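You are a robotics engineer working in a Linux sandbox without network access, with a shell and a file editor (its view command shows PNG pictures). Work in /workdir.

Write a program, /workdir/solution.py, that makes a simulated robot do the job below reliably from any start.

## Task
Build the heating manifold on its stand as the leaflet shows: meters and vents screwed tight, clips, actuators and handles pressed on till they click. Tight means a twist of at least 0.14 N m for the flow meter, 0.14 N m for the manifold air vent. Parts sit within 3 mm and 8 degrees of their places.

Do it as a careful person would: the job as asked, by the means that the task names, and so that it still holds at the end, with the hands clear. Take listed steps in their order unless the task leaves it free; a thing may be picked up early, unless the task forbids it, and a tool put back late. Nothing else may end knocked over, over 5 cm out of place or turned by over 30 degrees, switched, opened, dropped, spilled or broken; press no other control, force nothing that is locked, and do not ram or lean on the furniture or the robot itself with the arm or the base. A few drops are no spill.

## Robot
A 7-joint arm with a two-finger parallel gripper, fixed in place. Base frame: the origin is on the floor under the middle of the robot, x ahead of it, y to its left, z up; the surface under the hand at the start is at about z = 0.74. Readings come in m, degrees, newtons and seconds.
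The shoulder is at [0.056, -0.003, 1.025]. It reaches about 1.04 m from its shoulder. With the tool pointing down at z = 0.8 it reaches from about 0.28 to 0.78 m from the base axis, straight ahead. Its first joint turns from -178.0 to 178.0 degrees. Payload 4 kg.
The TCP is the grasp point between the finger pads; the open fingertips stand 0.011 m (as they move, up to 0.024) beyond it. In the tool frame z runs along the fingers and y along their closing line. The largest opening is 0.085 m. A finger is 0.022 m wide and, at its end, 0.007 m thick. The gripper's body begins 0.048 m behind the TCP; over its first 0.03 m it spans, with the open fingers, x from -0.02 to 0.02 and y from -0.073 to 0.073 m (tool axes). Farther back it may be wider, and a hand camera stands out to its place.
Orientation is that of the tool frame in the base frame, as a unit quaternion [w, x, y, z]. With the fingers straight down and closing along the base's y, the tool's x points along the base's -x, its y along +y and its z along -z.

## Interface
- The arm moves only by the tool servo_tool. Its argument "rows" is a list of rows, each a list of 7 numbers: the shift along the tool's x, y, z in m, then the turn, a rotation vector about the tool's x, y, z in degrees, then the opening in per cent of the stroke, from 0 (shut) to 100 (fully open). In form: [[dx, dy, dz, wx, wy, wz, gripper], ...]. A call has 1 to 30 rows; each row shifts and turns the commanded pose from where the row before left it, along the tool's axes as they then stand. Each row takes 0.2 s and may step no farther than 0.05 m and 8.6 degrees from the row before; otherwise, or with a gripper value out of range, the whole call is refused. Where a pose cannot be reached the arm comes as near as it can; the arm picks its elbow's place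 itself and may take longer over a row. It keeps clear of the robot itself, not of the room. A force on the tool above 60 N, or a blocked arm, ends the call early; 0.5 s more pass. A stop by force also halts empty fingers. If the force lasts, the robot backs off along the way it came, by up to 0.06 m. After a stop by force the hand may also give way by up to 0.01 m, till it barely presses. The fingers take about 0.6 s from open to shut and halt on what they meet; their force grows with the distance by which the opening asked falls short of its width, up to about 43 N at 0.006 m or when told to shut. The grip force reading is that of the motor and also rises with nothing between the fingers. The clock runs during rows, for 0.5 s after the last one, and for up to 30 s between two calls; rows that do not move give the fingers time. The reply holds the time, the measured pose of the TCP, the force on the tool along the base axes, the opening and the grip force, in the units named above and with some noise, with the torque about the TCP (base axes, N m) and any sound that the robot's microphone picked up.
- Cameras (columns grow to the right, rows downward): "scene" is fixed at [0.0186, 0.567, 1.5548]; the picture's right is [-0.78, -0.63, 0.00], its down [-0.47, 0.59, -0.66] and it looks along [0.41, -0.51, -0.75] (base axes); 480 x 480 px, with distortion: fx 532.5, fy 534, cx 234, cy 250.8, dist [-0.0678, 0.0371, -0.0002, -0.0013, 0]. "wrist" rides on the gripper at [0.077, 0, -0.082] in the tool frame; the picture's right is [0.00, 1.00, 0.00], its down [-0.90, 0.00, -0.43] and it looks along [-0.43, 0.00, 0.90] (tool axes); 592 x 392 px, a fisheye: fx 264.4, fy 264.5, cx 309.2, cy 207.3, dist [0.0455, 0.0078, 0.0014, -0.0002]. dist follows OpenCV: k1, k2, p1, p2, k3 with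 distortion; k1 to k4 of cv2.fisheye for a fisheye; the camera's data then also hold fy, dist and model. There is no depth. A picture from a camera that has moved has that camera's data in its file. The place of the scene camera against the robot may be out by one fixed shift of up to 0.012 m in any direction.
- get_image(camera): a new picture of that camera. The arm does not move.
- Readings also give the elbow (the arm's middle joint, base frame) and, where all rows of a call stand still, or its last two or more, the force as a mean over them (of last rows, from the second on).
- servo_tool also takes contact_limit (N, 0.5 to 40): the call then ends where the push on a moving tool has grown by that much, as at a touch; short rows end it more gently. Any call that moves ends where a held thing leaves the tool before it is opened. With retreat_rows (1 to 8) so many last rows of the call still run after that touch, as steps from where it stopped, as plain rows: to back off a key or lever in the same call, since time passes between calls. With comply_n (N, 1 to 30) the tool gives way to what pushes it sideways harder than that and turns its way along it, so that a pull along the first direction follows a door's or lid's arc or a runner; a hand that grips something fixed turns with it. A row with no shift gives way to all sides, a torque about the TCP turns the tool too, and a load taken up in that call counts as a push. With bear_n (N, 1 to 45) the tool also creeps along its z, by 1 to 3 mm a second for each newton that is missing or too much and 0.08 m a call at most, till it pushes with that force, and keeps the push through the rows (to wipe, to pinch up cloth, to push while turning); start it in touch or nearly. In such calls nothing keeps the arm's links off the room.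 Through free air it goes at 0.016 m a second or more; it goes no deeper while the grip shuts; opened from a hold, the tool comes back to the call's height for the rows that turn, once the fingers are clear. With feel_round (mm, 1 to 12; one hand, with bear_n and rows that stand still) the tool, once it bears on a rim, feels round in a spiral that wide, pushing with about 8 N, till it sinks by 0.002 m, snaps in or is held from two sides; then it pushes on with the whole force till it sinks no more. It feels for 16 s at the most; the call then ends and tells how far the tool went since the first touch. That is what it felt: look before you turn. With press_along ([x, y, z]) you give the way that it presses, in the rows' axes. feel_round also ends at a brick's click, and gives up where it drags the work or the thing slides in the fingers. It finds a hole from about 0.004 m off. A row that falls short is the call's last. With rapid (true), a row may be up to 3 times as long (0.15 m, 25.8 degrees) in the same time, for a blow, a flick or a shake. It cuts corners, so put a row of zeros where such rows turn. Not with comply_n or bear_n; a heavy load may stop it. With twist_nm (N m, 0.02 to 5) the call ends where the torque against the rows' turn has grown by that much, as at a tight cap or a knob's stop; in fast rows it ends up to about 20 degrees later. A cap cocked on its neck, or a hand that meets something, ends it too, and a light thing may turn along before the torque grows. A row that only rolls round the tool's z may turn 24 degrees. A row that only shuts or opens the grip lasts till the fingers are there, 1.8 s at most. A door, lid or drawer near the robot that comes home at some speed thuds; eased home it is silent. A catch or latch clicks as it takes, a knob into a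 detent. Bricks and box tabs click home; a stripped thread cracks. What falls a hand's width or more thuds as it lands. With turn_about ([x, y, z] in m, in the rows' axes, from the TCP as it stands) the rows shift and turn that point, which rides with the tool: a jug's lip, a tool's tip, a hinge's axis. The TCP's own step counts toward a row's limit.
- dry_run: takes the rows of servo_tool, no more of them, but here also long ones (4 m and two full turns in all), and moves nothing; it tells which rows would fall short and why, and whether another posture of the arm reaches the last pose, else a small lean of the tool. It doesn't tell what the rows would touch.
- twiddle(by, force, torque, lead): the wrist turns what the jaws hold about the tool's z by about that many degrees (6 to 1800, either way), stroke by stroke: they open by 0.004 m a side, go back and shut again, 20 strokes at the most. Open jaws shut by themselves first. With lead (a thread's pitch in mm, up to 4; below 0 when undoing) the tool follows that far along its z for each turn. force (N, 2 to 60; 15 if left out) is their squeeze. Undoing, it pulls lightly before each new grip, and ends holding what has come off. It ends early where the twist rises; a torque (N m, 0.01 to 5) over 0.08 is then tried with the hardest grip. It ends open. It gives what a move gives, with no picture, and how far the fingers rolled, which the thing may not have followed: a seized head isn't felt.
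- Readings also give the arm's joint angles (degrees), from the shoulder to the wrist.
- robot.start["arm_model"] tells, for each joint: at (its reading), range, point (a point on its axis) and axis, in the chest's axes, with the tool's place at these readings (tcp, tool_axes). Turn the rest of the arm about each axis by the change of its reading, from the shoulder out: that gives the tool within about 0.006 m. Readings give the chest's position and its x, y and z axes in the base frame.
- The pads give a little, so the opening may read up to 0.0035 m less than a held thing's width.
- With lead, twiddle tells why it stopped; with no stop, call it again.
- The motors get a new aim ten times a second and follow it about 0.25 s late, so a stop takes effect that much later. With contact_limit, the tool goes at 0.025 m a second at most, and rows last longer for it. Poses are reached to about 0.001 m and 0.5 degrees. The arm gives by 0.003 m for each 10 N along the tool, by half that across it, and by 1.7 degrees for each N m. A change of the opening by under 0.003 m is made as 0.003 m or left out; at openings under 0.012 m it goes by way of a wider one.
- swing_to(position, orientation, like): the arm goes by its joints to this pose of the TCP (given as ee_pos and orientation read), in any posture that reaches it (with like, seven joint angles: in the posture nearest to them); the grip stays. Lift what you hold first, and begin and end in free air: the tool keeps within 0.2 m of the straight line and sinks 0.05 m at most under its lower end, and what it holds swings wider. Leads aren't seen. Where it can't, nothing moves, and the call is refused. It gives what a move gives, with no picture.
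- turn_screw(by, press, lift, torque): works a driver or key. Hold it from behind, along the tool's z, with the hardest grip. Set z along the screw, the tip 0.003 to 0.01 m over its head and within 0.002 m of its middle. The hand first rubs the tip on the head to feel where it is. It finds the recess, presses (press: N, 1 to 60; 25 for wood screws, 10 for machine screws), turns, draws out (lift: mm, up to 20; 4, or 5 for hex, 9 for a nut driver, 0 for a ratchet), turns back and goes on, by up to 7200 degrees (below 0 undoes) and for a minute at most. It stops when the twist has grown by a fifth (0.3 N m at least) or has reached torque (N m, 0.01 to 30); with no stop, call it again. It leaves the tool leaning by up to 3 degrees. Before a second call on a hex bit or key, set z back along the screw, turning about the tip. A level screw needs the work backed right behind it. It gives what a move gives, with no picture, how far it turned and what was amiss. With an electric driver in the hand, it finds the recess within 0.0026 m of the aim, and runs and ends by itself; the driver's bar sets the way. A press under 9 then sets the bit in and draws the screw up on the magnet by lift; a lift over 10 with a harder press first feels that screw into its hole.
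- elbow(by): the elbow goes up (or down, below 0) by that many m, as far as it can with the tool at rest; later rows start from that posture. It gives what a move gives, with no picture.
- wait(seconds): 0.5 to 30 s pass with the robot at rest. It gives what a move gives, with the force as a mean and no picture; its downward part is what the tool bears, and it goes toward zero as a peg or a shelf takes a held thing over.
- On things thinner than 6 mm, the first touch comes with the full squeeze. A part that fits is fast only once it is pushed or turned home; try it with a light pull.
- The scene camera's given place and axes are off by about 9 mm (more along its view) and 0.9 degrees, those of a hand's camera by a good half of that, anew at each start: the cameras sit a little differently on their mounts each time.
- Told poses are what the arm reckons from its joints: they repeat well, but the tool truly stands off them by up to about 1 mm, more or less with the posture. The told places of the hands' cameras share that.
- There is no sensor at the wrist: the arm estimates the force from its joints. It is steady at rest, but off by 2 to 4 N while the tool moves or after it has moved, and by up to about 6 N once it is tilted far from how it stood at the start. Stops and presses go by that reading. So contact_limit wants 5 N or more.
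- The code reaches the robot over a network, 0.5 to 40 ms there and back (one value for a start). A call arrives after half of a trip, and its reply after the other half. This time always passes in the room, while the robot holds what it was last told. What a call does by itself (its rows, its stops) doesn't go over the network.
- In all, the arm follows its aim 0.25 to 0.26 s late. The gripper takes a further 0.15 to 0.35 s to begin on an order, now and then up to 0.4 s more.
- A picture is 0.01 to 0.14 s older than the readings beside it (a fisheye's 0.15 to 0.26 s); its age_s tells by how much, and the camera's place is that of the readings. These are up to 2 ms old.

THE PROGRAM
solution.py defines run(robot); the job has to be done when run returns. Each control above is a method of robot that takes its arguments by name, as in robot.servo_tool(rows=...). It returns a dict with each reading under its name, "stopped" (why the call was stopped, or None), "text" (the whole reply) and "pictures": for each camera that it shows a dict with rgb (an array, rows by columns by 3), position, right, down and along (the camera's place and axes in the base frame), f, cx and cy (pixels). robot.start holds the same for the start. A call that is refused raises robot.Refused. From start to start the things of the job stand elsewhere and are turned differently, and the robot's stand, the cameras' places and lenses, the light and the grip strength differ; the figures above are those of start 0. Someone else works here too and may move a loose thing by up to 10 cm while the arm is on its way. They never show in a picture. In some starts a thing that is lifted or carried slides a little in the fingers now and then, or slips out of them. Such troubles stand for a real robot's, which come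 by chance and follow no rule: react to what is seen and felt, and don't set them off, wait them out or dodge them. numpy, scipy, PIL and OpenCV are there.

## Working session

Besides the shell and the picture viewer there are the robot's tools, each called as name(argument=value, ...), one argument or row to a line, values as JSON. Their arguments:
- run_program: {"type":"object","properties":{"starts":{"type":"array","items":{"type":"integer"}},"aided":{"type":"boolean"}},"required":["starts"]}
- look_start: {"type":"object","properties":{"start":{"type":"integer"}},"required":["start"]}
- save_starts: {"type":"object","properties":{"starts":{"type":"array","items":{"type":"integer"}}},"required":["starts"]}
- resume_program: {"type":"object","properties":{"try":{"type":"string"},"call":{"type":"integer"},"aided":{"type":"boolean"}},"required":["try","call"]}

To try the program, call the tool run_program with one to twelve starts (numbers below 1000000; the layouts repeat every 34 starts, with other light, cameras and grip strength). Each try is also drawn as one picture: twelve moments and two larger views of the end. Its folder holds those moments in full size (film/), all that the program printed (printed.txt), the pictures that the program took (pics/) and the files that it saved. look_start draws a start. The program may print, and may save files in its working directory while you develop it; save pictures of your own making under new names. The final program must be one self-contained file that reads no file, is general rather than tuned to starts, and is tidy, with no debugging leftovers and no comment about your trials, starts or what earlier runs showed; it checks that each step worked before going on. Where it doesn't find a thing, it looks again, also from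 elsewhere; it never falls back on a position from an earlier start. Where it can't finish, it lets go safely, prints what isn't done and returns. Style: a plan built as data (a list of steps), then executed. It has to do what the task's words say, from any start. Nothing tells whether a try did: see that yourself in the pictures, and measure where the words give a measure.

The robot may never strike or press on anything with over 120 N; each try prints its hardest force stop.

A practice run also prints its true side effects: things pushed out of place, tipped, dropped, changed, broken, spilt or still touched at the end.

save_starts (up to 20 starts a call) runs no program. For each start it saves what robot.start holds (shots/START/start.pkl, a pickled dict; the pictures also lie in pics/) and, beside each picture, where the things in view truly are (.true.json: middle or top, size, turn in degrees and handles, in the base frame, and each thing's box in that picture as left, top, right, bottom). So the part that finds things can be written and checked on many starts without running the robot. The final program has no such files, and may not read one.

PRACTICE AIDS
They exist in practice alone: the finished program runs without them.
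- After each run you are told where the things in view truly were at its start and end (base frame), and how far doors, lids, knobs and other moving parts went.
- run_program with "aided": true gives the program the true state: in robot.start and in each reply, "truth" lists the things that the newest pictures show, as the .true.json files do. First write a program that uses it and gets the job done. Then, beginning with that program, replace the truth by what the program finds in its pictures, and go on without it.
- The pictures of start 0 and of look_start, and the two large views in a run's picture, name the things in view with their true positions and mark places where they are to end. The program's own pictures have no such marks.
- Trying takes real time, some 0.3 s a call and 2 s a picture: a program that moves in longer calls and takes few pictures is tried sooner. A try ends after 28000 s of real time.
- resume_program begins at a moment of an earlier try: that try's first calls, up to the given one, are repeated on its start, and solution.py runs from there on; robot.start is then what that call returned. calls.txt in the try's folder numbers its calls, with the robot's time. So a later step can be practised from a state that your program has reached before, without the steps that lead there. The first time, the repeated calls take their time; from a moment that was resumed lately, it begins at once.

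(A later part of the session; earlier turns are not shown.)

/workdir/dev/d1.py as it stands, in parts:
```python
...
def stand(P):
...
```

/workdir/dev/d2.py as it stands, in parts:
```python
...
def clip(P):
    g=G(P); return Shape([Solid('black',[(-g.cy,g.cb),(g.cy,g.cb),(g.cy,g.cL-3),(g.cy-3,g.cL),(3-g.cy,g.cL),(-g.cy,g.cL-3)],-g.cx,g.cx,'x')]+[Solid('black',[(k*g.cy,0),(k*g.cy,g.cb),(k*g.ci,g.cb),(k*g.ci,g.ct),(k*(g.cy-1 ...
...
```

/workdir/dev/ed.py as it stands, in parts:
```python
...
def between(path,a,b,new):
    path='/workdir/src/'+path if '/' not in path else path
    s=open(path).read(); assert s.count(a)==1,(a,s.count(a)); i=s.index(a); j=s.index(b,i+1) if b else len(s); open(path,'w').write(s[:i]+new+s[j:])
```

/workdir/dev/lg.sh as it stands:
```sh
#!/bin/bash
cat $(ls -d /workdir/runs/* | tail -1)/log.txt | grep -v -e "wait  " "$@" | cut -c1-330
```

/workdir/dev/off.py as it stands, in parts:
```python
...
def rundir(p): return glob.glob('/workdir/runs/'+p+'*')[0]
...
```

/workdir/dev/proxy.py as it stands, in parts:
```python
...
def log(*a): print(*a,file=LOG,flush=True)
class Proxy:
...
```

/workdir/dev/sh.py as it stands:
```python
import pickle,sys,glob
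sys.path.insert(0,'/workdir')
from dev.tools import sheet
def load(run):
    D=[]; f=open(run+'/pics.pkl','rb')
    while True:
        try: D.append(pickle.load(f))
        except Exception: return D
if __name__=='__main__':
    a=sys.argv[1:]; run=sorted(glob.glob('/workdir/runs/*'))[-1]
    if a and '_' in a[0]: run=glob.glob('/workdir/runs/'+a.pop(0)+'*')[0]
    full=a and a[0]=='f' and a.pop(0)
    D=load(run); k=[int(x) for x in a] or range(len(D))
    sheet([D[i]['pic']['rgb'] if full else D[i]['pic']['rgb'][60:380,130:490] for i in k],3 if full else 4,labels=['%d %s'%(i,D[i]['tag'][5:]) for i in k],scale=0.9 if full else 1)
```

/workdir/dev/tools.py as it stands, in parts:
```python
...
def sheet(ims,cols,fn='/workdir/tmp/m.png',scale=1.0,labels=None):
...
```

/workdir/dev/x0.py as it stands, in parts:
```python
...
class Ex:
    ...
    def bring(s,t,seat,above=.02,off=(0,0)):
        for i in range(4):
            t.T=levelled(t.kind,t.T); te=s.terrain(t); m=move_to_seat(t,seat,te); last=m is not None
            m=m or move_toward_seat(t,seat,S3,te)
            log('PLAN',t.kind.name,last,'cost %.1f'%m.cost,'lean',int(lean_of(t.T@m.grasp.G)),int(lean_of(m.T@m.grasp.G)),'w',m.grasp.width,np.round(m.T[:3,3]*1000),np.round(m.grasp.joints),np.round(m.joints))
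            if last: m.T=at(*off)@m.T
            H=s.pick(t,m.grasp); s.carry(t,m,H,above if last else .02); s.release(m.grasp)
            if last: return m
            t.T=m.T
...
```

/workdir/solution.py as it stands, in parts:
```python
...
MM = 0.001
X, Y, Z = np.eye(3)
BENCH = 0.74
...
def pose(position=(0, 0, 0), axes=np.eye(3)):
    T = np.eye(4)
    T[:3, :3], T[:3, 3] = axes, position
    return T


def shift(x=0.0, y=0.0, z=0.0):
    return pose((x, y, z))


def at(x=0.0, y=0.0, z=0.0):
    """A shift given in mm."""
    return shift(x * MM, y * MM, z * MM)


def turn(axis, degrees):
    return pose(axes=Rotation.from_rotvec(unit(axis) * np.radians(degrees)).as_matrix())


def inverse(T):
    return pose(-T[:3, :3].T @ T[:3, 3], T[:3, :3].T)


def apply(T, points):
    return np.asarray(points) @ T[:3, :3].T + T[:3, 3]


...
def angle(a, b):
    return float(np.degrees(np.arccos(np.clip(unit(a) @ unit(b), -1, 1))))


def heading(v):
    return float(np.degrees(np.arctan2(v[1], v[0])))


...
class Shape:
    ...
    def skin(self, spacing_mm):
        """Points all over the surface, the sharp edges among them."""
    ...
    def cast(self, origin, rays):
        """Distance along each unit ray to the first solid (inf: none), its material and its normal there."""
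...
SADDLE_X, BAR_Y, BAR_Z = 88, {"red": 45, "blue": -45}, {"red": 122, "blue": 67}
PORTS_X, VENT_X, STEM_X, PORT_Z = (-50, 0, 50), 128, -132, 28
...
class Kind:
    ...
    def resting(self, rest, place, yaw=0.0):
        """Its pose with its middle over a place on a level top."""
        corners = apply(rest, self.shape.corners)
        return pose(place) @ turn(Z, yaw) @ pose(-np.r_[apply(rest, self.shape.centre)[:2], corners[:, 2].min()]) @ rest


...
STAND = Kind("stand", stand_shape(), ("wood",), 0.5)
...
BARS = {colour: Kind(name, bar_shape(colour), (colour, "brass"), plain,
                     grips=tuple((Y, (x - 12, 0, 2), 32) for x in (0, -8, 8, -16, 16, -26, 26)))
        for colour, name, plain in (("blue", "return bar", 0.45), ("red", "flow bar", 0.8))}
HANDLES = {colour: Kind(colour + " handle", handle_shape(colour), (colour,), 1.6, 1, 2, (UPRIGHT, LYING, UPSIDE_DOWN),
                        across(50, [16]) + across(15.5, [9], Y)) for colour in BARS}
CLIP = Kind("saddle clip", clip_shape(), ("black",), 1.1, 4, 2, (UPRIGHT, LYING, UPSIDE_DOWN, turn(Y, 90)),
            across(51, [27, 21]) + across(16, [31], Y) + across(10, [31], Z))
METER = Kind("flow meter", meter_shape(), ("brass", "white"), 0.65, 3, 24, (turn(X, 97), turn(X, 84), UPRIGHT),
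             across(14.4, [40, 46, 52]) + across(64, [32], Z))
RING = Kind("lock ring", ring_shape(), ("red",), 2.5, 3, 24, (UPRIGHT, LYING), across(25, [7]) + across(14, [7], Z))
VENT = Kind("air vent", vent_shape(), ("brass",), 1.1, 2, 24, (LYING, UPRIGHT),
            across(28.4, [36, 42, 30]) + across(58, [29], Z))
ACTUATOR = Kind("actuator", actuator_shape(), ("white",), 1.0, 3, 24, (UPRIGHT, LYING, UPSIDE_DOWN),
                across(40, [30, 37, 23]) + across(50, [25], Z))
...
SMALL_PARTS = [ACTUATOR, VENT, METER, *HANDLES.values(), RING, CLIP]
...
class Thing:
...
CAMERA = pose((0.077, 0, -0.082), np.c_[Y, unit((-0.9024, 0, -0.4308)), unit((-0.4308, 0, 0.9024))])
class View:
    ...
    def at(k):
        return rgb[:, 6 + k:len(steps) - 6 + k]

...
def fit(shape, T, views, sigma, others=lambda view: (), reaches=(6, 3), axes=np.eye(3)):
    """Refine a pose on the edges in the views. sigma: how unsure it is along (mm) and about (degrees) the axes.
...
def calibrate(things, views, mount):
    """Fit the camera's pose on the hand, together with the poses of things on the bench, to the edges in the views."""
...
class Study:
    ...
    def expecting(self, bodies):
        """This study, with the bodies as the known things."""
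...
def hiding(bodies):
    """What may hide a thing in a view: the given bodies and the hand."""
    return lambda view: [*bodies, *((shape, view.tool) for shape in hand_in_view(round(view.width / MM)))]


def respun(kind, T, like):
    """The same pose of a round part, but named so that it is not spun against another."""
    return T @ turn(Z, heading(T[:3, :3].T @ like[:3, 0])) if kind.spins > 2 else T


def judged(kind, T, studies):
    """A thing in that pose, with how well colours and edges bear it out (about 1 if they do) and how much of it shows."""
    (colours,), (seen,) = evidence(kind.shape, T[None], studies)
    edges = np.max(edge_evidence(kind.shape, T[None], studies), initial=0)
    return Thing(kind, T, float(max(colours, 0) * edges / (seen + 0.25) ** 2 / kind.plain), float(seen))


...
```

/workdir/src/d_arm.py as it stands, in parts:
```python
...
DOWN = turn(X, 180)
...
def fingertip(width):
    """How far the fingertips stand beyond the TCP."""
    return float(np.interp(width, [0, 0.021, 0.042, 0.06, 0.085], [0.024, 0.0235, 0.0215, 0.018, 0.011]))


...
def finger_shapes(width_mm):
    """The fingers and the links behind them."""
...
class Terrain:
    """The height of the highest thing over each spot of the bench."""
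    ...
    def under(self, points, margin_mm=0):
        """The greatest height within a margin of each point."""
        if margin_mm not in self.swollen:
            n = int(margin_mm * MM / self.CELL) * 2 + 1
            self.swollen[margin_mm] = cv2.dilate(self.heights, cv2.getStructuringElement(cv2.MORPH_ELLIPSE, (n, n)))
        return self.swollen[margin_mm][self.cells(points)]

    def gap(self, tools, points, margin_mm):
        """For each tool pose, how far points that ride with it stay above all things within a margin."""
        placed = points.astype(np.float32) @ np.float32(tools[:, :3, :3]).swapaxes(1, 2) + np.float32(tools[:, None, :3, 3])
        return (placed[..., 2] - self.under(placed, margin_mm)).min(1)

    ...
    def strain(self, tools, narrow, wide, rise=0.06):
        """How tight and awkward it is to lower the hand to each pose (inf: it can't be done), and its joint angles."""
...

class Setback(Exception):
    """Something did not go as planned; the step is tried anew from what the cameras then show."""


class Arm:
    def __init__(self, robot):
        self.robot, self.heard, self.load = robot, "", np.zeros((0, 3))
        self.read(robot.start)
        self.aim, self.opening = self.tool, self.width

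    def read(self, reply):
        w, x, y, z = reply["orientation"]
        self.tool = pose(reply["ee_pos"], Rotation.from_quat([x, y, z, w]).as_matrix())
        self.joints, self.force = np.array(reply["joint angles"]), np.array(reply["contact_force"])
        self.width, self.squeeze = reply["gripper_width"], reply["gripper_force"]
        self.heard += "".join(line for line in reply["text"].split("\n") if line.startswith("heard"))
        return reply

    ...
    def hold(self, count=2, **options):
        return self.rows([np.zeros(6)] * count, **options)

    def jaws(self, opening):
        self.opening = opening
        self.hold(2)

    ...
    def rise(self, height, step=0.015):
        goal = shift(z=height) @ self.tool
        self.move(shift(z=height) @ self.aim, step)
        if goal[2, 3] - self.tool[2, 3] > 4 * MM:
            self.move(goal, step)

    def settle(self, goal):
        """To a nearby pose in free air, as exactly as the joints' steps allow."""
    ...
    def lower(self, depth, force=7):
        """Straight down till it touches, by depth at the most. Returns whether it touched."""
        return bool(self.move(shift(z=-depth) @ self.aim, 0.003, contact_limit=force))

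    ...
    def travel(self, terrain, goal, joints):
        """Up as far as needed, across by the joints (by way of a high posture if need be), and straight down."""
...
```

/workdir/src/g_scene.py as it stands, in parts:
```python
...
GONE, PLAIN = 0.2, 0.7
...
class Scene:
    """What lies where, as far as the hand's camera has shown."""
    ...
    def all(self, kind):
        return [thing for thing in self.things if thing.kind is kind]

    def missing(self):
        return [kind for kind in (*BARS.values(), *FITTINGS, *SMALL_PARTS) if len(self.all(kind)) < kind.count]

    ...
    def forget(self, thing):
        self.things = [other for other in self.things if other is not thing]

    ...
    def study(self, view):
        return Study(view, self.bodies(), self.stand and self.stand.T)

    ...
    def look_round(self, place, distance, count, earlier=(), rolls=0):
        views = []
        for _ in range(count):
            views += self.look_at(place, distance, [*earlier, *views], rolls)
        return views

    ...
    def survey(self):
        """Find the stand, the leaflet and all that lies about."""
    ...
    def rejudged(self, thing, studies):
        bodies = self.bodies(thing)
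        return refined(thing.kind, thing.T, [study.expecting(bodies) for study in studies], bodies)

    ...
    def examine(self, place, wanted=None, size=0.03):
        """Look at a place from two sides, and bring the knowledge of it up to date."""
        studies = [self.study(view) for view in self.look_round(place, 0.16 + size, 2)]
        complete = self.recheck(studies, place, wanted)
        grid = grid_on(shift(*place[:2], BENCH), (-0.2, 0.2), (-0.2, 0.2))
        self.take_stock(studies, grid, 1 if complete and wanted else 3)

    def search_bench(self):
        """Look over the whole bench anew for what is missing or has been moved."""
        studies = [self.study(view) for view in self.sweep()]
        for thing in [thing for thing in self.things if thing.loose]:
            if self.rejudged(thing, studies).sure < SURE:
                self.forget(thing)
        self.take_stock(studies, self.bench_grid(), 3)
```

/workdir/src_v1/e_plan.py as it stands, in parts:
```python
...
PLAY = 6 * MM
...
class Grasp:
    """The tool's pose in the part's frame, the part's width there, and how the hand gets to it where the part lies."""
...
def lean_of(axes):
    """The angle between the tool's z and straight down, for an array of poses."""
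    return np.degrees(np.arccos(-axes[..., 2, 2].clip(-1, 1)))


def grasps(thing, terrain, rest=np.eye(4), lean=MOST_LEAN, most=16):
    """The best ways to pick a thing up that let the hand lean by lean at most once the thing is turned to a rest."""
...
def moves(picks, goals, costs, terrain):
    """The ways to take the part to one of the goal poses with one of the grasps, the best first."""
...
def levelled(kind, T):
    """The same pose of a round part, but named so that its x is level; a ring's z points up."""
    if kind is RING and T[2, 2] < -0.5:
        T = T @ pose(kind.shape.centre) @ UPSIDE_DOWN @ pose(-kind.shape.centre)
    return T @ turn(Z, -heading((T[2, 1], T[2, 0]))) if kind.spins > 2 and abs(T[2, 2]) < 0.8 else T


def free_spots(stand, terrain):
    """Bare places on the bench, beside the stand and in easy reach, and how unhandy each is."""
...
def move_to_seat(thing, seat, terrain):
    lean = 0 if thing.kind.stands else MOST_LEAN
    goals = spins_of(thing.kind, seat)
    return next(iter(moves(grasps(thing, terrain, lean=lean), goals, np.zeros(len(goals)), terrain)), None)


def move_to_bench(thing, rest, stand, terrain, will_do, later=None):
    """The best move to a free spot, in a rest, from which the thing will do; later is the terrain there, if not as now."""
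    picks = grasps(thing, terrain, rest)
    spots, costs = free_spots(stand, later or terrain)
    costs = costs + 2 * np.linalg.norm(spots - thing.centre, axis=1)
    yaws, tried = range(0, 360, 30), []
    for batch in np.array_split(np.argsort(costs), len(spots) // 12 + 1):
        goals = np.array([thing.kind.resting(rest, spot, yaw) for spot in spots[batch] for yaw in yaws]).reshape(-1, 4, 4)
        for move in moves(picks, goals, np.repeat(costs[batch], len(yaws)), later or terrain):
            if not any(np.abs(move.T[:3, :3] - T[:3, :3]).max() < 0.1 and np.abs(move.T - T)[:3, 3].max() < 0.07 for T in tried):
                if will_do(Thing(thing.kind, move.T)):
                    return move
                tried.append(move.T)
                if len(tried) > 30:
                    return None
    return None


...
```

```bash
cd /workdir && cat > src/h_hand.py <<'EOF'


# ---------------------------------------------------------------- picking up and setting down

HOVER = 0.05


@dataclass
class Load:
    """What the fingers hold: the thing, its pose in the tool frame, and the grasp."""
    thing: Thing
    H: np.ndarray
    grasp: Grasp


class Hand:
    def __init__(self, arm, scene):
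        self.arm, self.scene, self.load = arm, scene, None

    def reach_round(self, thing, grasp):
        """Bring the open fingers round a thing, after a last look at it."""
        arm, scene = self.arm, self.scene
        arm.travel(scene.terrain(), shift(z=HOVER) @ thing.T @ grasp.G, grasp.joints)
        arm.jaws(grasp.opening)
        now = scene.rejudged(thing, [scene.study(scene.view())])
        moved = np.linalg.norm(apply(now.T, grasp.G[:3, 3]) - apply(thing.T, grasp.G[:3, 3]))
        log('  hover', thing.kind.name, round(now.sure, 2), round(now.seen, 2), np.round((now.centre - thing.centre) / MM, 1), round(angle(now.T[:3, 0], thing.T[:3, 0]), 1))  # DBG
        if now.sure < GONE / 2 and now.seen > 0.3 or now.sure > GONE and moved > 6 * MM:
            raise Setback(f"the {thing.kind.name} is not where it was")
        if now.sure > GONE:
            thing.T = now.T
        goal = thing.T @ grasp.G
        arm.settle(shift(z=0.03) @ goal)
        if arm.lower(0.03) and arm.tool[2, 3] > goal[2, 3] + 3 * MM:
            raise Setback("the fingers meet something")
        arm.hold()

    def pick(self, thing, grasp):
        arm = self.arm
        self.reach_round(thing, grasp)
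        x, _, z = (inverse(arm.tool) @ thing.T @ grasp.G)[:3, 3]
        arm.jaws(0)
        arm.hold(3)
        if not -5 * MM < arm.width - grasp.width < 3 * MM:
            arm.jaws(grasp.opening)
            raise Setback(f"the fingers did not close well on the {thing.kind.name}")
        self.load = Load(thing, shift(x, 0, z) @ inverse(grasp.G), grasp)
        self.scene.forget(thing)
        arm.rise(0.02, 0.005)
        arm.rise(0.035)
        self.look_at_load()

    def check_load(self):
        if self.arm.width < self.load.grasp.width - 7 * MM:
            raise Setback(f"the {self.load.thing.kind.name} has slipped out")

    def look_at_load(self):
        """See how the load sits between the fingers now. Returns the view."""
        load, view = self.load, self.scene.view()
        self.check_load()
        kind, before = load.thing.kind, view.tool @ load.H
        T, support = fit(kind.shape, before, [view], (3, 0.3, 3, 0.3, 8, 0.3), lambda _: [
            (shape, view.tool) for shape in finger_shapes(round(view.width / MM))], (8, 4, 3), view.tool[:3, :3])
        H = inverse(view.tool) @ respun(kind, T, before)
        log('  inhand', kind.name, round(support, 2), np.round((apply(H, kind.shape.centre) - apply(load.H, kind.shape.centre)) / MM, 1), np.round(Rotation.from_matrix((H @ inverse(load.H))[:3, :3]).as_rotvec(degrees=True), 1), 'w', self.arm.width)  # DBG
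        if support > 0.2:
            load.H = H
        self.arm.load = apply(load.H, kind.shape.skin(10))
        return view

    def carry(self, T, joints, height):
        """Take the load to a height over a pose. Returns a view from there."""
        self.arm.travel(self.scene.terrain(), shift(z=height + 0.01) @ T @ inverse(self.load.H), joints)
        return self.look_at_load()

    def lower_to(self, T, height):
        """Lower the load from a height over a pose till it bears. Returns how far over the pose it stays."""
        goal = T @ inverse(self.load.H)
        width = self.load.grasp.width
        if np.isinf(self.scene.terrain().strain((shift(z=3 * MM) @ goal)[None], width, width + PLAY)[0][0]):
            raise Setback("the hand has no room there, as it now holds the part")
        self.arm.settle(shift(z=height) @ goal)
        self.arm.lower(height + 4 * MM)
        self.arm.hold(3)
        self.check_load()
        log('  set', self.load.thing.kind.name, np.round((self.arm.tool - goal)[:3, 3] / MM, 1), self.arm.force, self.arm.heard)  # DBG
        return self.arm.tool[2, 3] - goal[2, 3]

    def let_go(self, T):
        """Leave the load in a pose, and lift the hand off it."""
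        thing = self.load.thing
        self.arm.jaws(self.load.grasp.width + PLAY * 1.4)
        self.arm.hold(2)
        thing.T, self.load, self.arm.load = T, None, NO_LOAD
        self.scene.things.append(thing)
        self.arm.rise(0.06, 0.012)

    def put_down(self, T, joints):
        self.carry(T, joints, 0.025)
        if self.lower_to(T, 0.02) > 4 * MM:
            raise Setback("something is in the way on the bench")
        self.let_go(T)

    def shift_thing(self, thing, move):
        self.pick(thing, move.grasp)
        self.put_down(move.T, move.joints)

    def feel_in(self):
        """Let the load feel round for its hole. Returns how far it sank."""
        arm, before = self.arm, self.arm.tool[2, 3]
        arm.hold(10, bear_n=8, feel_round=3, press_along=(-arm.tool[2, :3]).tolist())
        arm.aim = arm.tool
        arm.hold(2)
        return before - arm.tool[2, 3]

    def press(self, thing):
        """Press a part down with the shut fingertips, harder and harder, till it clicks."""
        arm, terrain = self.arm, self.scene.terrain()
        top = apply(thing.T, Z * (1 - thing.kind.shape.cast(Z, -Z[None])[0][0])) + Z * fingertip(0)
        tools = np.array([pose(top) @ turn(Z, heading(thing.T[:3, 0]) + roll) @ DOWN for roll in range(0, 360, 90)])
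        cost, joints = terrain.strain(shift(z=3 * MM) @ tools, 0, 0)
        k = (cost + np.abs(joints - arm.joints).sum(1) / 400).argmin()
        if np.isinf(cost[k]):
            raise Setback(f"no room to press the {thing.kind.name}")
        arm.jaws(0)
        arm.travel(terrain, shift(z=0.025) @ tools[k], joints[k])
        arm.settle(shift(z=0.015) @ tools[k])
        arm.lower(0.018, 6)
        for force in range(15, 46, 6):
            if "snap" not in arm.heard:
                arm.hold(8, bear_n=force)
        log('  press', thing.kind.name, np.round((arm.tool - tools[k])[:3, 3] / MM, 1), arm.force, arm.heard)  # DBG
        arm.rise(0.06)
        if "snap" not in arm.heard:
            raise Setback(f"the {thing.kind.name} does not click")

    def screw(self, thing):
        """Turn a part in from above till the twist tells that it is tight."""
        arm, terrain = self.arm, self.scene.terrain(thing)
        ways = grasps(thing, terrain, lean=0)
        tight = [np.isinf(terrain.strain(np.array([thing.T @ at(z=-5) @ way.G @ turn(Z, roll) for roll in (-45, -20, 20, 45)]),
                                         way.width, way.width + 0.01)[0]).sum() for way in ways]
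        if not ways:
            raise Setback(f"no room to turn the {thing.kind.name}")
        self.reach_round(thing, ways[np.argmin(tight)])
        z = arm.tool[2, 3]  # DBG
        for _ in range(4):
            stopped = arm.read(arm.robot.twiddle(by=1080, force=15, torque=TIGHT, lead=1.5))["stopped"]
            if stopped:
                break
        log('  screw', thing.kind.name, min(tight), stopped, round((arm.tool[2, 3] - z) / MM, 1), arm.heard)  # DBG
        arm.aim, arm.opening = arm.tool, arm.width
        arm.rise(0.06, 0.012)
        if "torque asked" not in (stopped or ""):
            raise Setback(f"the {thing.kind.name} does not get tight")

    def recover(self):
        """After a setback: rise clear, and lay down on the bench what the fingers still hold."""
        arm, scene, load = self.arm, self.scene, self.load
        arm.aim = arm.tool
        if arm.tool[2, 3] < scene.terrain().under(arm.tool[:3, 3], 44) + 0.07:
            arm.rise(0.05, 0.01)
        if load and arm.width < load.grasp.width - 7 * MM:
            self.load, arm.load = None, NO_LOAD
            scene.examine(np.r_[arm.tool[:2, 3], BENCH], size=0.1)
        elif load:
            self.look_at_load()
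            grasp = Grasp(inverse(load.H), load.grasp.width, 0, joints=arm.joints)
            move = move_aside(load.thing, scene.stand.T, scene.terrain(), [grasp])
            if move is None:
                raise Setback(f"no place to lay the {load.thing.kind.name} down")
            self.put_down(move.T, move.joints)
EOF
cat > src/i_job.py <<'EOF'


# ---------------------------------------------------------------- the job

@dataclass(eq=False)
class Step:
    """One part to mount: on what and where, from how high it is lowered and how high it may then stand (mm), how it is fixed."""
    kind: Kind
    on: Kind
    place: np.ndarray
    lead_in: float
    proud: float
    fix: object = None


PLAN = [
    [Step(BARS[c], STAND, at(0, BAR_Y[c], BAR_Z[c]), 45, 4) for c in BARS],
    [Step(CLIP, bar, at(x, 0, -11) @ turn(Z, 90), 38, 5, Hand.press) for bar in BARS.values() for x in (-SADDLE_X, SADDLE_X)],
    [Step(HANDLES[c], BARS[c], at(STEM_X, 0, 23), 18, 6, Hand.press) for c in BARS],
    [Step(METER, BARS["red"], at(x, 0, 16), 22, 8, Hand.screw) for x in PORTS_X],
    [Step(RING, BARS["red"], at(x, 0, 40), 48, 4) for x in PORTS_X],
    [Step(VENT, bar, at(VENT_X, 0, 16), 22, 8, Hand.screw) for bar in BARS.values()],
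    [Step(ACTUATOR, BARS["blue"], at(x, 0, 19), 18, 5, Hand.press) for x in PORTS_X],
]
STEPS = [step for stage in PLAN for step in stage]
TRIES = 6


class Job:
    def __init__(self, robot):
        self.arm = Arm(robot)
        self.scene = Scene(self.arm)
        self.hand = Hand(self.arm, self.scene)
        self.parts, self.done = {}, set()

    def base(self, step):
        return next((thing for thing in self.scene.all(step.on) if not thing.loose), None)

    def seat(self, step):
        base = self.base(step)
        return (base.T if base else self.seat(next(other for other in STEPS if other.kind is step.on))) @ step.place

    def loose(self, *kinds):
        return [thing for thing in self.scene.things if thing.loose and thing.kind in kinds]

    def terrain_when_built(self, thing):
        return Terrain(self.scene.bodies(thing) + [(step.kind.shape, self.seat(step)) for step in STEPS])

    def put_aside(self, thing):
        """Take a part to a free spot. Returns whether that could be done."""
        scene = self.scene
        for looked in (False, True):
            thing.T, terrain = levelled(thing.kind, thing.T), scene.terrain(thing)
            move = thing in scene.things and move_aside(thing, scene.stand.T, self.terrain_when_built(thing), terrain=terrain)
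            if not move:
                return False
            if not looked:
                scene.examine(thing.centre, thing)
        log('ASIDE', thing.kind.name, np.round(thing.centre / MM), np.round(move.T[:3, 3] / MM))  # DBG
        self.hand.shift_thing(thing, move)
        return True

    def clear_room(self):
        """Move the parts that the manifold would shut in."""
        for thing in self.loose(*SMALL_PARTS):
            if np.linalg.norm(thing.centre - self.scene.stand.centre) < 0.3:
                thing.T = levelled(thing.kind, thing.T)
                now, later = (min([g.cost for g in grasps(thing, terrain, thing.T, most=2)], default=np.inf)
                              for terrain in (self.scene.terrain(thing), self.terrain_when_built(thing)))
                log('  room', thing.kind.name, np.round((inverse(self.scene.stand.T) @ thing.T)[:3, 3] / MM), round(now, 1), round(later, 1))  # DBG
                if later > now + 2.5:
                    self.put_aside(thing)

    def next_move(self, step, thing):
        """The next move of a part toward its seat, and whether it ends there."""
        thing.T, seat, terrain = levelled(thing.kind, thing.T), self.seat(step), self.scene.terrain(thing)
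        move = move_to_seat(thing, seat, terrain)
        if move or step.on is STAND:
            return move, True
        return move_toward_seat(thing, seat, self.scene.stand.T, terrain), False

    def choose(self, step):
        """A part for the step that can be picked up, after a close look at it."""
        scene, seat = self.scene, self.seat(step)
        for _ in range(6):
            if not self.loose(step.kind):
                scene.search_bench()
            parts = sorted(self.loose(step.kind), key=lambda thing: np.linalg.norm(thing.centre - seat[:3, 3]))
            if not parts:
                raise Setback(f"no {step.kind.name} is found")
            thing = next((thing for thing in parts if self.next_move(step, thing)[0]), parts[0])
            scene.examine(thing.centre, thing, thing.kind.shape.radius)
            if thing not in scene.things:
                continue
            if self.next_move(step, thing)[0]:
                return thing
            near = sorted(self.loose(*SMALL_PARTS), key=lambda other: np.linalg.norm(other.centre - thing.centre))
            if not any(self.put_aside(other) for other in near if np.linalg.norm(other.centre - thing.centre) < 0.1):
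                break
        raise Setback(f"no {step.kind.name} can be picked up")

    def set_on(self, step):
        """Fetch a part and leave it on its seat."""
        scene, hand, thing = self.scene, self.hand, self.choose(step)
        others = Terrain([other.body for other in scene.things if other.loose and other is not thing])
        if others.gap(self.seat(step)[None], step.kind.shape.skin(6), 2)[0] < MM:
            raise Setback(f"the place of the {step.kind.name} is not free")
        for _ in range(4):
            move, last = self.next_move(step, thing)
            if move is None:
                break
            log('MOVE', thing.kind.name, last, 'cost %.1f' % move.cost, 'lean', int(lean_of(thing.T @ move.grasp.G)), int(lean_of(move.T @ move.grasp.G)), 'w', move.grasp.width, np.round(thing.centre / MM), np.round(move.T[:3, 3] / MM))  # DBG
            if last:
                hand.pick(thing, move.grasp)
                return self.fit_on(step, move)
            hand.shift_thing(thing, move)
        raise Setback(f"the {step.kind.name} can't be brought to its place")

    def fit_on(self, step, move):
        """Lower the part in the hand onto its seat, aiming anew if it does not go on."""
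        hand, spin, height = self.hand, inverse(self.seat(step)) @ move.T, step.lead_in * MM
        for again in range(3):
            self.scene.refit(self.base(step), hand.carry(self.seat(step) @ spin, move.joints, height), hand.load)
            seat, self.arm.heard = self.seat(step) @ spin, ""
            over = hand.lower_to(seat, height)
            if over > step.proud * MM and again and step.on is not STAND:
                over -= hand.feel_in()
                log('  felt', round(over / MM, 1))  # DBG
            if over < step.proud * MM:
                self.parts[step] = hand.load.thing
                self.parts[step].loose = False
                return hand.let_go(shift(z=max(over, 0)) @ seat)
            self.arm.rise(height - over + 0.01, 0.01)
        raise Setback(f"the {step.kind.name} does not go on")

    def height_on_seat(self, step, studies):
        """How far over its seat the step's part stands, by the pictures. If it is not there, it counts as lost."""
        thing, bodies = self.parts[step], self.scene.bodies(self.parts[step])
        T, _ = fit(step.kind.shape, thing.T, [s.view for s in studies], (0.5, 0.5, 4, 0.5, 0.5, 0.5), hiding(bodies), (8, 4))
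        now = judged(step.kind, T, [study.expecting(bodies) for study in studies])
        log('  onseat', step.kind.name, round(now.sure, 2), round(now.seen, 2), np.round((T - self.seat(step))[:3, 3] / MM, 1))  # DBG
        return (T - self.seat(step))[2, 3]

    def mount(self, step):
        if self.base(step) is None:
            raise Setback(f"the {step.on.name} is not in place")
        if step not in self.parts:
            self.set_on(step)
        thing = self.parts[step]
        if step.fix:
            step.fix(self.hand, thing)
        thing.T = shift(z=(self.seat(step) - thing.T)[2, 3]) @ thing.T
        self.height_on_seat(step, [self.scene.study(self.scene.view())])
        self.done.add(step)
        log('DONE', step.kind.name, STEPS.index(step))  # DBG

    def attempt(self, action, *arguments):
        try:
            action(*arguments)
        except Setback as setback:
            print("Setback:", setback)
            log('SETBACK', setback)  # DBG
            for _ in range(3):
                with contextlib.suppress(Setback):
                    return self.hand.recover()
            raise

    def build(self):
        self.scene.survey()
        self.attempt(self.clear_room)
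        for stage in PLAN:
            for step in stage * TRIES:
                if step not in self.done:
                    self.attempt(self.mount, step)
            if not self.done.issuperset(stage):
                return
            if stage is PLAN[0]:
                self.scene.measure_manifold()
                if self.scene.missing():
                    self.scene.search_bench()
                self.attempt(self.clear_room)


def run(robot):
    robot = Proxy(robot)  # DBG
    job = Job(robot)
    try:
        job.build()
    except Setback as setback:
        print("Given up:", setback)
    print("Not done:", [step.kind.name for step in STEPS if step not in job.done])
EOF
python3 - <<'EOF'
from dev.ed import *
sub('d_arm.py','''class Arm:
    def __init__(self, robot):
        self.robot, self.heard, self.load = robot, "", np.zeros((0, 3))''','''class Arm:
    def __init__(self, robot):
        self.robot, self.heard, self.load = robot, "", NO_LOAD''')
sub('d_arm.py','''class Setback(Exception):''','''NO_LOAD = np.zeros((0, 3))


class Setback(Exception):''')
sub('h_hand.py','HOVER = 0.05','HOVER = 0.05\nTIGHT = 0.2')
between('e_plan.py','def move_to_bench(',None,'''def move_to_bench(thing, picks, rest, stand, terrain, will_do=lambda thing: True):
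    """The best move with one of the grasps to a free spot, in a rest, from which the thing will do."""
    spots, costs = free_spots(stand, terrain)
    costs = costs + 2 * np.linalg.norm(spots - thing.centre, axis=1)
    yaws, tried = range(0, 360, 30), []
    for batch in np.array_split(np.argsort(costs), len(spots) // 12 + 1) if picks else ():
        goals = np.array([thing.kind.resting(rest, spot, yaw) for spot in spots[batch] for yaw in yaws]).reshape(-1, 4, 4)
        for move in moves(picks, goals, np.repeat(costs[batch], len(yaws)), terrain):
            if terrain.gap(move.T[None], thing.kind.shape.skin(10), 14)[0] < -2 * MM:
                continue
            if not any(np.abs(move.T[:3, :3] - T[:3, :3]).max() < 0.1 and np.abs(move.T - T)[:3, 3].max() < 0.07 for T in tried):
                if will_do(Thing(thing.kind, move.T)):
                    return move
                tried.append(move.T)
                if len(tried) > 30:
                    return None
    return None


def move_aside(thing, stand, later, picks=None, terrain=None):
    """A move to a spot that is free in a later terrain, with given grasps or with those that the present one allows."""
    moves_by_rest = (move_to_bench(thing, picks or grasps(thing, terrain, rest), rest, stand, later) for rest in thing.kind.rests)
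    return next(filter(None, moves_by_rest), None)


def move_toward_seat(thing, seat, stand, terrain):
    """A move that leaves the thing where one move fewer takes it to its seat: stood upright, or laid more handily."""
    def move(what, rest, will_do):
        return move_to_bench(what, grasps(what, terrain, rest), rest, stand, terrain, will_do)

    first, second = thing.kind.rests[:2]
    return (move(thing, first, lambda there: move_to_seat(there, seat, terrain))
            or thing.kind.stands and move(thing, second, lambda there: move(there, first, bool)) or None)
''')
s=open('/workdir/src/g_scene.py').read()
s+='''
    def measure_manifold(self):
        """Fit the stand, the bars and the camera's place on the hand together, on close views from all round."""
        parts, views = [thing for thing in self.things if not thing.loose and thing.kind in (STAND, *BARS.values())], []
        for x in (-0.09, 0.09):
            views += self.look_round(apply(self.stand.T, (x, 0, 0.11)), 0.18, 3, views, rolls=3)
        before = [thing.T for thing in parts]  # DBG
        self.mount, support = calibrate(parts, views, self.mount)
        log('CALIB', round(support, 2), np.round((self.mount - CAMERA)[:3, 3] / MM, 1), [(np.round((inverse(b) @ t.T)[:3, 3] / MM, 1), round(heading((inverse(b) @ t.T)[:3, 0]), 2)) for b, t in zip(before, parts)])  # DBG

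    def refit(self, base, view, load):
        """Correct the place of what a load is about to be set on."""
        bodies = self.bodies(base) + [(load.thing.kind.shape, view.tool @ load.H)]
        T, support = fit(*base.body, [view], (1, 1, 0, 0, 0, 0.3), hiding(bodies), (5, 3))
        log('  refit', base.kind.name, round(support, 2), np.round((T - base.T)[:3, 3] / MM, 1), round(heading((inverse(base.T) @ T)[:3, 0]), 2))  # DBG
        if support > 0.25:
            base.T = T
'''
open('/workdir/src/g_scene.py','w').write(s)
EOF
cat > dev/mk.sh <<'EOF'
#!/bin/bash
cd /workdir; cat src/[a-z]_*.py dev/proxy.py ${1:+dev/$1.py} > solution.py; (cd tmp; python3 -c "import sys; sys.path.insert(0,'..'); import solution")
EOF
dev/mk.sh; python3 -m pyflakes solution.py 2>/dev/null | head
```

```text
(no output)
```

run_program(
  starts=[3],
)

```text
start 3: the program ran to its end; ended at 611 s after 355 calls; force stops 0; side effects: mf clip3 is still touched; picture: runs/024_start3/film.png
truly, at the start (base frame, m): flow bar middle [0.335, 0.142, 0.782], turned -90.0 degrees; return bar middle [0.335, -0.238, 0.782], turned -90.0 degrees; red lock ring middle [0.535, 0.243, 0.747], turned -87.0 degrees; red lock ring middle [0.395, 0.444, 0.747], turned -52.0 degrees; red lock ring middle [0.273, 0.042, 0.747], turned -9.0 degrees; saddle clip middle [0.348, 0.358, 0.748], turned -46.0 degrees; saddle clip middle [0.553, 0.4, 0.748], turned -95.0 degrees; saddle clip middle [0.466, -0.422, 0.748], turned -103.0 degrees; saddle clip middle [0.258, -0.172, 0.748], turned -162.0 degrees; flow meter middle [0.66, 0.13, 0.751], turned -3.0 degrees; valve actuator middle [0.62, -0.363, 0.76], turned -2.0 degrees; flow meter middle [0.675, 0.062, 0.751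], turned -81.0 degrees; valve actuator middle [0.688, 0.001, 0.76], turned -82.0 degrees; flow meter middle [0.489, 0.149, 0.751], turned 124.0 degrees; valve actuator middle [0.586, -0.248, 0.76], turned 1.0 degrees; manifold air vent middle [0.723, 0.214, 0.754], turned 65.0 degrees
truly, at the end (base frame, m): flow bar middle [0.57, -0.044, 0.857], turned -90.0 degrees; return bar middle [0.48, -0.043, 0.802], turned -90.0 degrees; red lock ring middle [0.535, 0.243, 0.747], turned -87.0 degrees; red lock ring middle [0.395, 0.444, 0.747], turned -52.0 degrees; red lock ring middle [0.273, 0.042, 0.747], turned -9.0 degrees; saddle clip middle [0.365, 0.35, 0.748], turned -61.0 degrees; saddle clip middle [0.553, 0.4, 0.748], turned -95.0 degrees; saddle clip middle [0.445, -0.411, 0.832], turned -91.0 degrees; saddle clip middle [0.258, -0.172, 0.748], turned -162.0 degrees; flow meter middle [0.66, 0.13, 0.751], turned -3.0 degrees; valve actuator middle [0.62, -0.363, 0.76], turned -2.0 degrees; flow meter middle [0.675, 0.062, 0.751], turned -81.0 degrees; valve actuator middle [0.688, 0.001, 0.76], turned -82.0 degrees; flow meter middle [0.489, 0.149, 0.751], turned 124.0 degrees; valve actuator middle [0.586, -0.248, 0.76], turned 1.0 degrees; manifold air vent middle [0.723, 0.214, 0.754], turned 65.0 degrees
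Setback: the saddle clip can't be brought to its place
Setback: the hand has no room there, as it now holds the part
Given up: the hand has no room there, as it now holds the part
Not done: ['saddle clip', 'saddle clip', 'saddle clip', 'saddle clip', 'blue handle', 'red handle', 'flow meter', 'flow meter', 'flow meter', 'lock ring', 'lock ring', 'lock ring', 'air vent', 'air vent', 'actuator', 'actuator', 'actuator']
```

```bash
cd /workdir && dev/lg.sh -e " swing " -e " servo " -e FIND -e "PIC.*look_at" | cut -c1-250
```

```text
STAND [1.27]
CALIB 0.57 [-3.   3.1  5.7] [524.2 -49.1 740. ] -89.79
LEAF [(1.4, array([  1., 220.]))]
  room actuator [-75. 160.  20.] 0.2 0.2
  room actuator [198.  36.  21.] 0.2 0.7
  room flow meter [-116.  182.   15.] 1.1 1.1
  room flow meter [-181.  -62.   15.] 0.3 2.1
  room flow meter [-211.  136.   15.] 0.3 0.6
  room red handle [ 194. -113.    9.] 2.2 inf
  recheck return bar  1.49 1.75 [-0.1  0.8  0.2]
  recheck cradle  1.14 0.66 [0.1 0.9 0. ]
  recheck red handle * 1.32 2.24 [0.2 0.4 0.1]
  room lock ring [-292.   11.    1.] 0.6 0.6
  room lock ring [ -91. -252.    1.] 2.8 2.8
  recheck return bar * 1.66 2.01 [-0.6 -0.4 -1. ]
  recheck cradle  1.99 0.94 [-0.5  0.2 -0. ]
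  recheck red handle  1.03 2.3 [-0.2 -0.4 -0.4]
MOVE return bar True cost 0.3 lean 0 0 w 0.032 [ 335. -237.  783.] [479. -49. 807.]
93 PIC 28 view<reach_round<pick
  hover return bar 2.13 0.74 [ 0.5 -0.2  0. ] 0.0
  inhand return bar 0.48 [0.2 0.1 0.1] [-0.1 -0.1 -0.1] w 0.032
  inhand return bar 0.47 [-0.  0.  0.] [-0.1 -0.   0. ] w 0.032
  refit stand 0.47 [0.3 0.2 0. ] -0.28
  set return bar [ 0.2  0.2 -0.2] [-0.1 -1.  -3. ] 
121 PIC 31 view<mount<attempt
  onseat return bar 1.33 0.77 [0.8 0.1 0.1]
DONE return bar 0
  recheck flow bar * 1.15 1.73 [-0.4 -0.1 -0.3]
  recheck cradle  2.56 0.97 [-0.5  0.6  0. ]
  recheck flow meter  1.22 2.17 [-0.6  0.1  0.6]
  recheck air vent  0.9 2.11 [-0.5 -0.1  0.5]
  recheck lock ring  1.17 2.13 [0.4 0.3 0.5]
MOVE flow bar True cost 0.8 lean 0 0 w 0.032 [334. 142. 784.] [570. -49. 862.]
133 PIC 34 view<reach_round<pick
  hover flow bar 1.13 0.66 [-0.3  0.8 -0. ] 0.0
  inhand flow bar 0.58 [-0.1  0.1  0.2] [ 0.5 -0.2 -0.1] w 0.032
  inhand flow bar 0.51 [-0.   0.5  0. ] [-1.1 -0.1  0.1] w 0.032
  refit stand 0.36 [-0.1 -0.3  0. ] 0.09
  set flow bar [-0.2  0.   0.5] [-0.2 -1.8 -1.5] 
155 PIC 37 view<mount<attempt
  onseat flow bar 0.9 0.68 [ 0.3  0.2 -0.3]
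DONE flow bar 1
CALIB 0.39 [-2.5  3.   6.4] [(array([-0.1, -0.1,  0. ]), 0.04), (array([-0.3, -0. , -0. ]), -0.23), (array([0.6, 0. , 0. ]), -0.14)]
  room actuator [-76. 160.  20.] 0.2 0.2
  room actuator [198.  36.  21.] 0.7 0.7
  room flow meter [-116.  181.   15.] 1.1 1.1
  room flow meter [-181.  -63.   16.] 1.8 1.8
  room flow meter [-211.  136.   15.] 0.6 0.6
  room red handle [ 194. -112.    9.] 0.6 0.6
  room lock ring [-292.   10.    1.] 0.6 0.6
  room lock ring [ -91. -252.    2.] 2.8 2.8
  recheck cradle  3.76 0.96 [-0.7  0.8  0. ]
  recheck holder  0.75 1.36 [ 0.2 -0.   0. ]
  recheck saddle clip * 0.81 1.52 [-0.2 -0.3 -0.5]
  recheck air vent  1.24 2.17 [-0.1  0.3 -1. ]
  recheck lock ring  1.28 1.81 [ 0.1  0.4 -0.8]
MOVE saddle clip False cost 0.8 lean 2 0 w 0.051000000000000004 [347. 358. 748.] [355. 366. 748.]
215 PIC 56 view<reach_round<pick
  hover saddle clip 1.08 0.77 [-0.1 -0.  -0. ] 0.5
  inhand saddle clip 0.35 [ 0.7 -0.4  0.4] [ 0.1 -7.2  0.3] w 0.0513
  inhand saddle clip 0.36 [-0.6 -0.5  0.5] [-0.1  1.1  0.1] w 0.0513
  set saddle clip [0.  0.1 1.7] [ 0.4 -2.   1.9] 
MOVE saddle clip False cost 0.7 lean 0 0 w 0.051000000000000004 [364. 351. 748.] [355. 366. 748.]
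242 PIC 59 view<reach_round<pick
  hover saddle clip 0.72 0.78 [-1.   2.9 -0. ] 0.3
  inhand saddle clip 0.35 [ 1.4 -0.2 -0.4] [ 0.1 -8.7 -0. ] w 0.0513
  inhand saddle clip 0.38 [-0.2  0.1  0.1] [ 0.1  0.9 -0.2] w 0.0513
  set saddle clip [0.5 0.  3.2] [-1.4 -0.7  1. ] 
MOVE saddle clip False cost 0.7 lean 0 0 w 0.051000000000000004 [364. 351. 748.] [355. 366. 748.]
269 PIC 62 view<reach_round<pick
  hover saddle clip 0.86 0.78 [-0.6  2.  -0. ] 0.2
  inhand saddle clip 0.36 [ 0.5  0.  -3. ] [0.1 0.8 0.2] w 0.0508
  inhand saddle clip 0.35 [ 0.  0. -0.] [ 0.1 -0.1  0.1] w 0.0508
  set saddle clip [0.4 0.1 3.2] [ 0.2 -1.2  0.4] 
MOVE saddle clip False cost 0.7 lean 0 0 w 0.051000000000000004 [364. 351. 748.] [355. 366. 748.]
296 PIC 65 view<reach_round<pick
  hover saddle clip 0.87 0.79 [ 0.5 -0.9 -0. ] 0.3
  inhand saddle clip 0.35 [ 0.5 -0.1 -2.7] [ 0.1  1.9 -0. ] w 0.0513
  inhand saddle clip 0.33 [ 0.2  0.1 -0.2] [ 0.1 -0.4 -0. ] w 0.0513
  set saddle clip [0.2 0.3 3.4] [ 0.4 -1.7  0.1] 
SETBACK the saddle clip can't be brought to its place
  recheck cradle  5.11 2.32 [ 0.2  1.  -0. ]
  recheck saddle clip * 0.66 1.58 [ 0.4  0.  -1.1]
  recheck blue handle  1.25 1.84 [ 0.5 -0.2 -0.7]
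MOVE saddle clip False cost 0.7 lean 0 0 w 0.051000000000000004 [ 466. -421.  748.] [ 445. -391.  748.]
336 PIC 70 view<reach_round<pick
  hover saddle clip 0.6 0.79 [-0.2 -0.  -0. ] 0.6
  inhand saddle clip 0.37 [ 1.2 -0.1 -1.1] [ 0.2 -7.8  0. ] w 0.0508
  inhand saddle clip 0.37 [ 0.7  0.1 -0.4] [ 0.2 -1.7 -0. ] w 0.0508
SETBACK the hand has no room there, as it now holds the part
  inhand saddle clip 0.37 [-0.1  0.   0.2] [ 0.1 -0.   0.1] w 0.0508
  inhand saddle clip 0.38 [ 0.   0.  -0.1] [0.1 0.2 0.1] w 0.0508
  inhand saddle clip 0.37 [ 0. -0. -0.] [ 0.1 -0.1  0. ] w 0.0508
```

```bash
cd /workdir && python3 dev/sh.py 56 57 58 59 60 62 63 64 70 71 72 73
```

```text
(no output)
```

View /workdir/tmp/m.png

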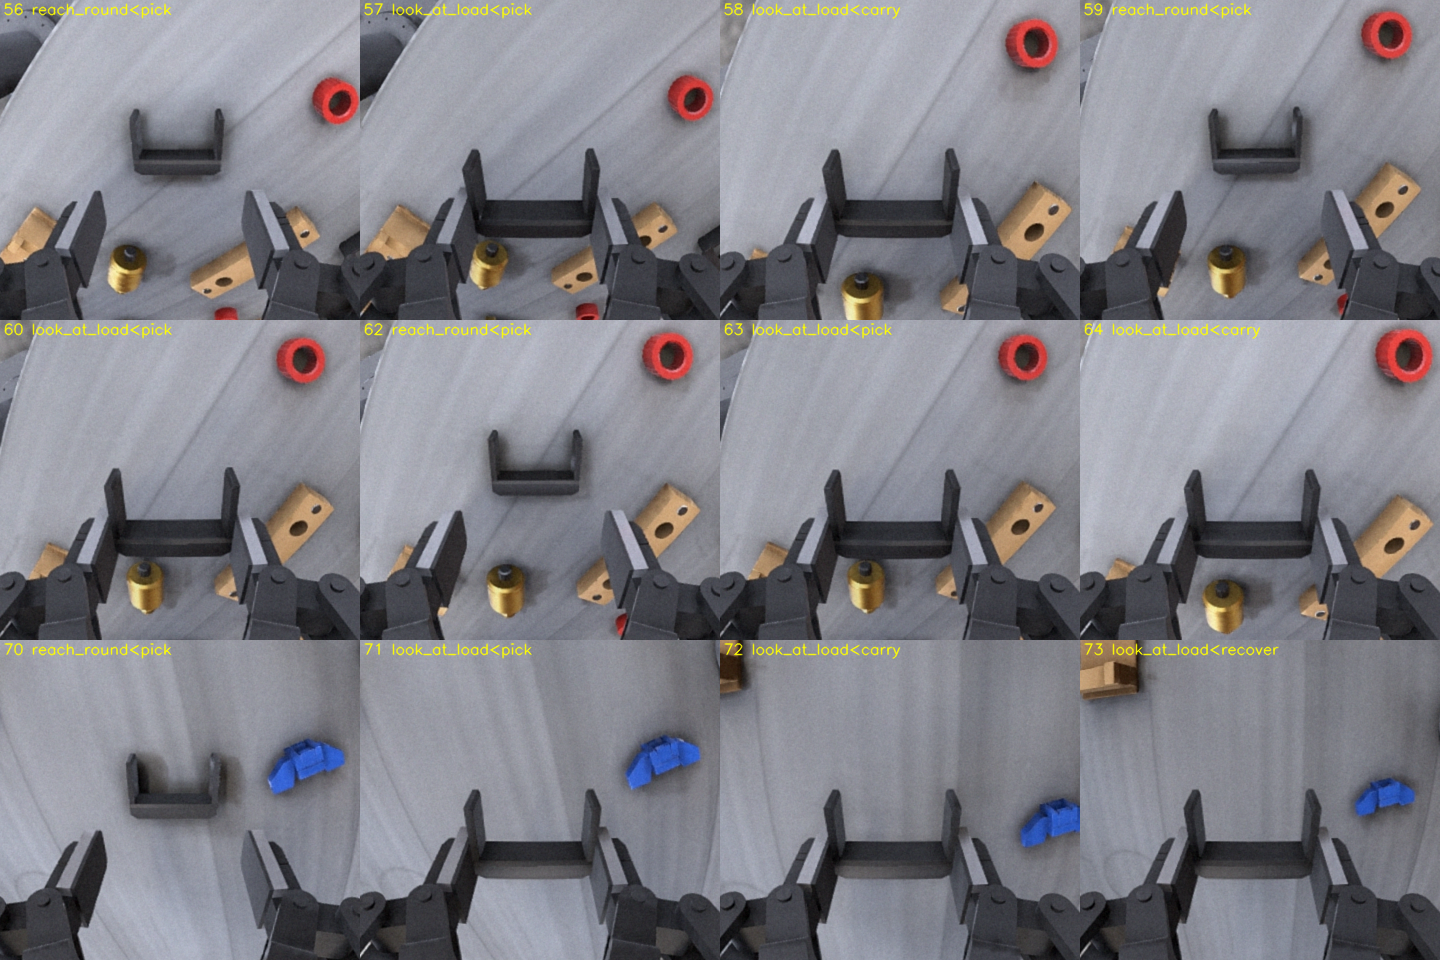

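```bash
cd /workdir && cat > dev/t9.py <<'EOF'
from dev.off import *
from dev.data import overlay
D=load(rundir('024_')); m=pose(CAMERA[:3,3]+np.array([-2.5,3,6.4])*MM,CAMERA[:3,:3]@Rotation.from_rotvec([-0.02,-0.08,0.23],degrees=True).as_matrix())
ims=[]
for i in (57,71,56,70):
    a=D[i]['pic']['rgb'][170:320,210:410].astype(np.float32); a=np.clip((a/255)**0.6*300,0,255).astype(np.uint8)
    ims.append(cv2.resize(a,None,fx=4,fy=4,interpolation=cv2.INTER_CUBIC))
sheet(ims,2)
EOF
python3 -m dev.t9
```

```text
(no output)
```

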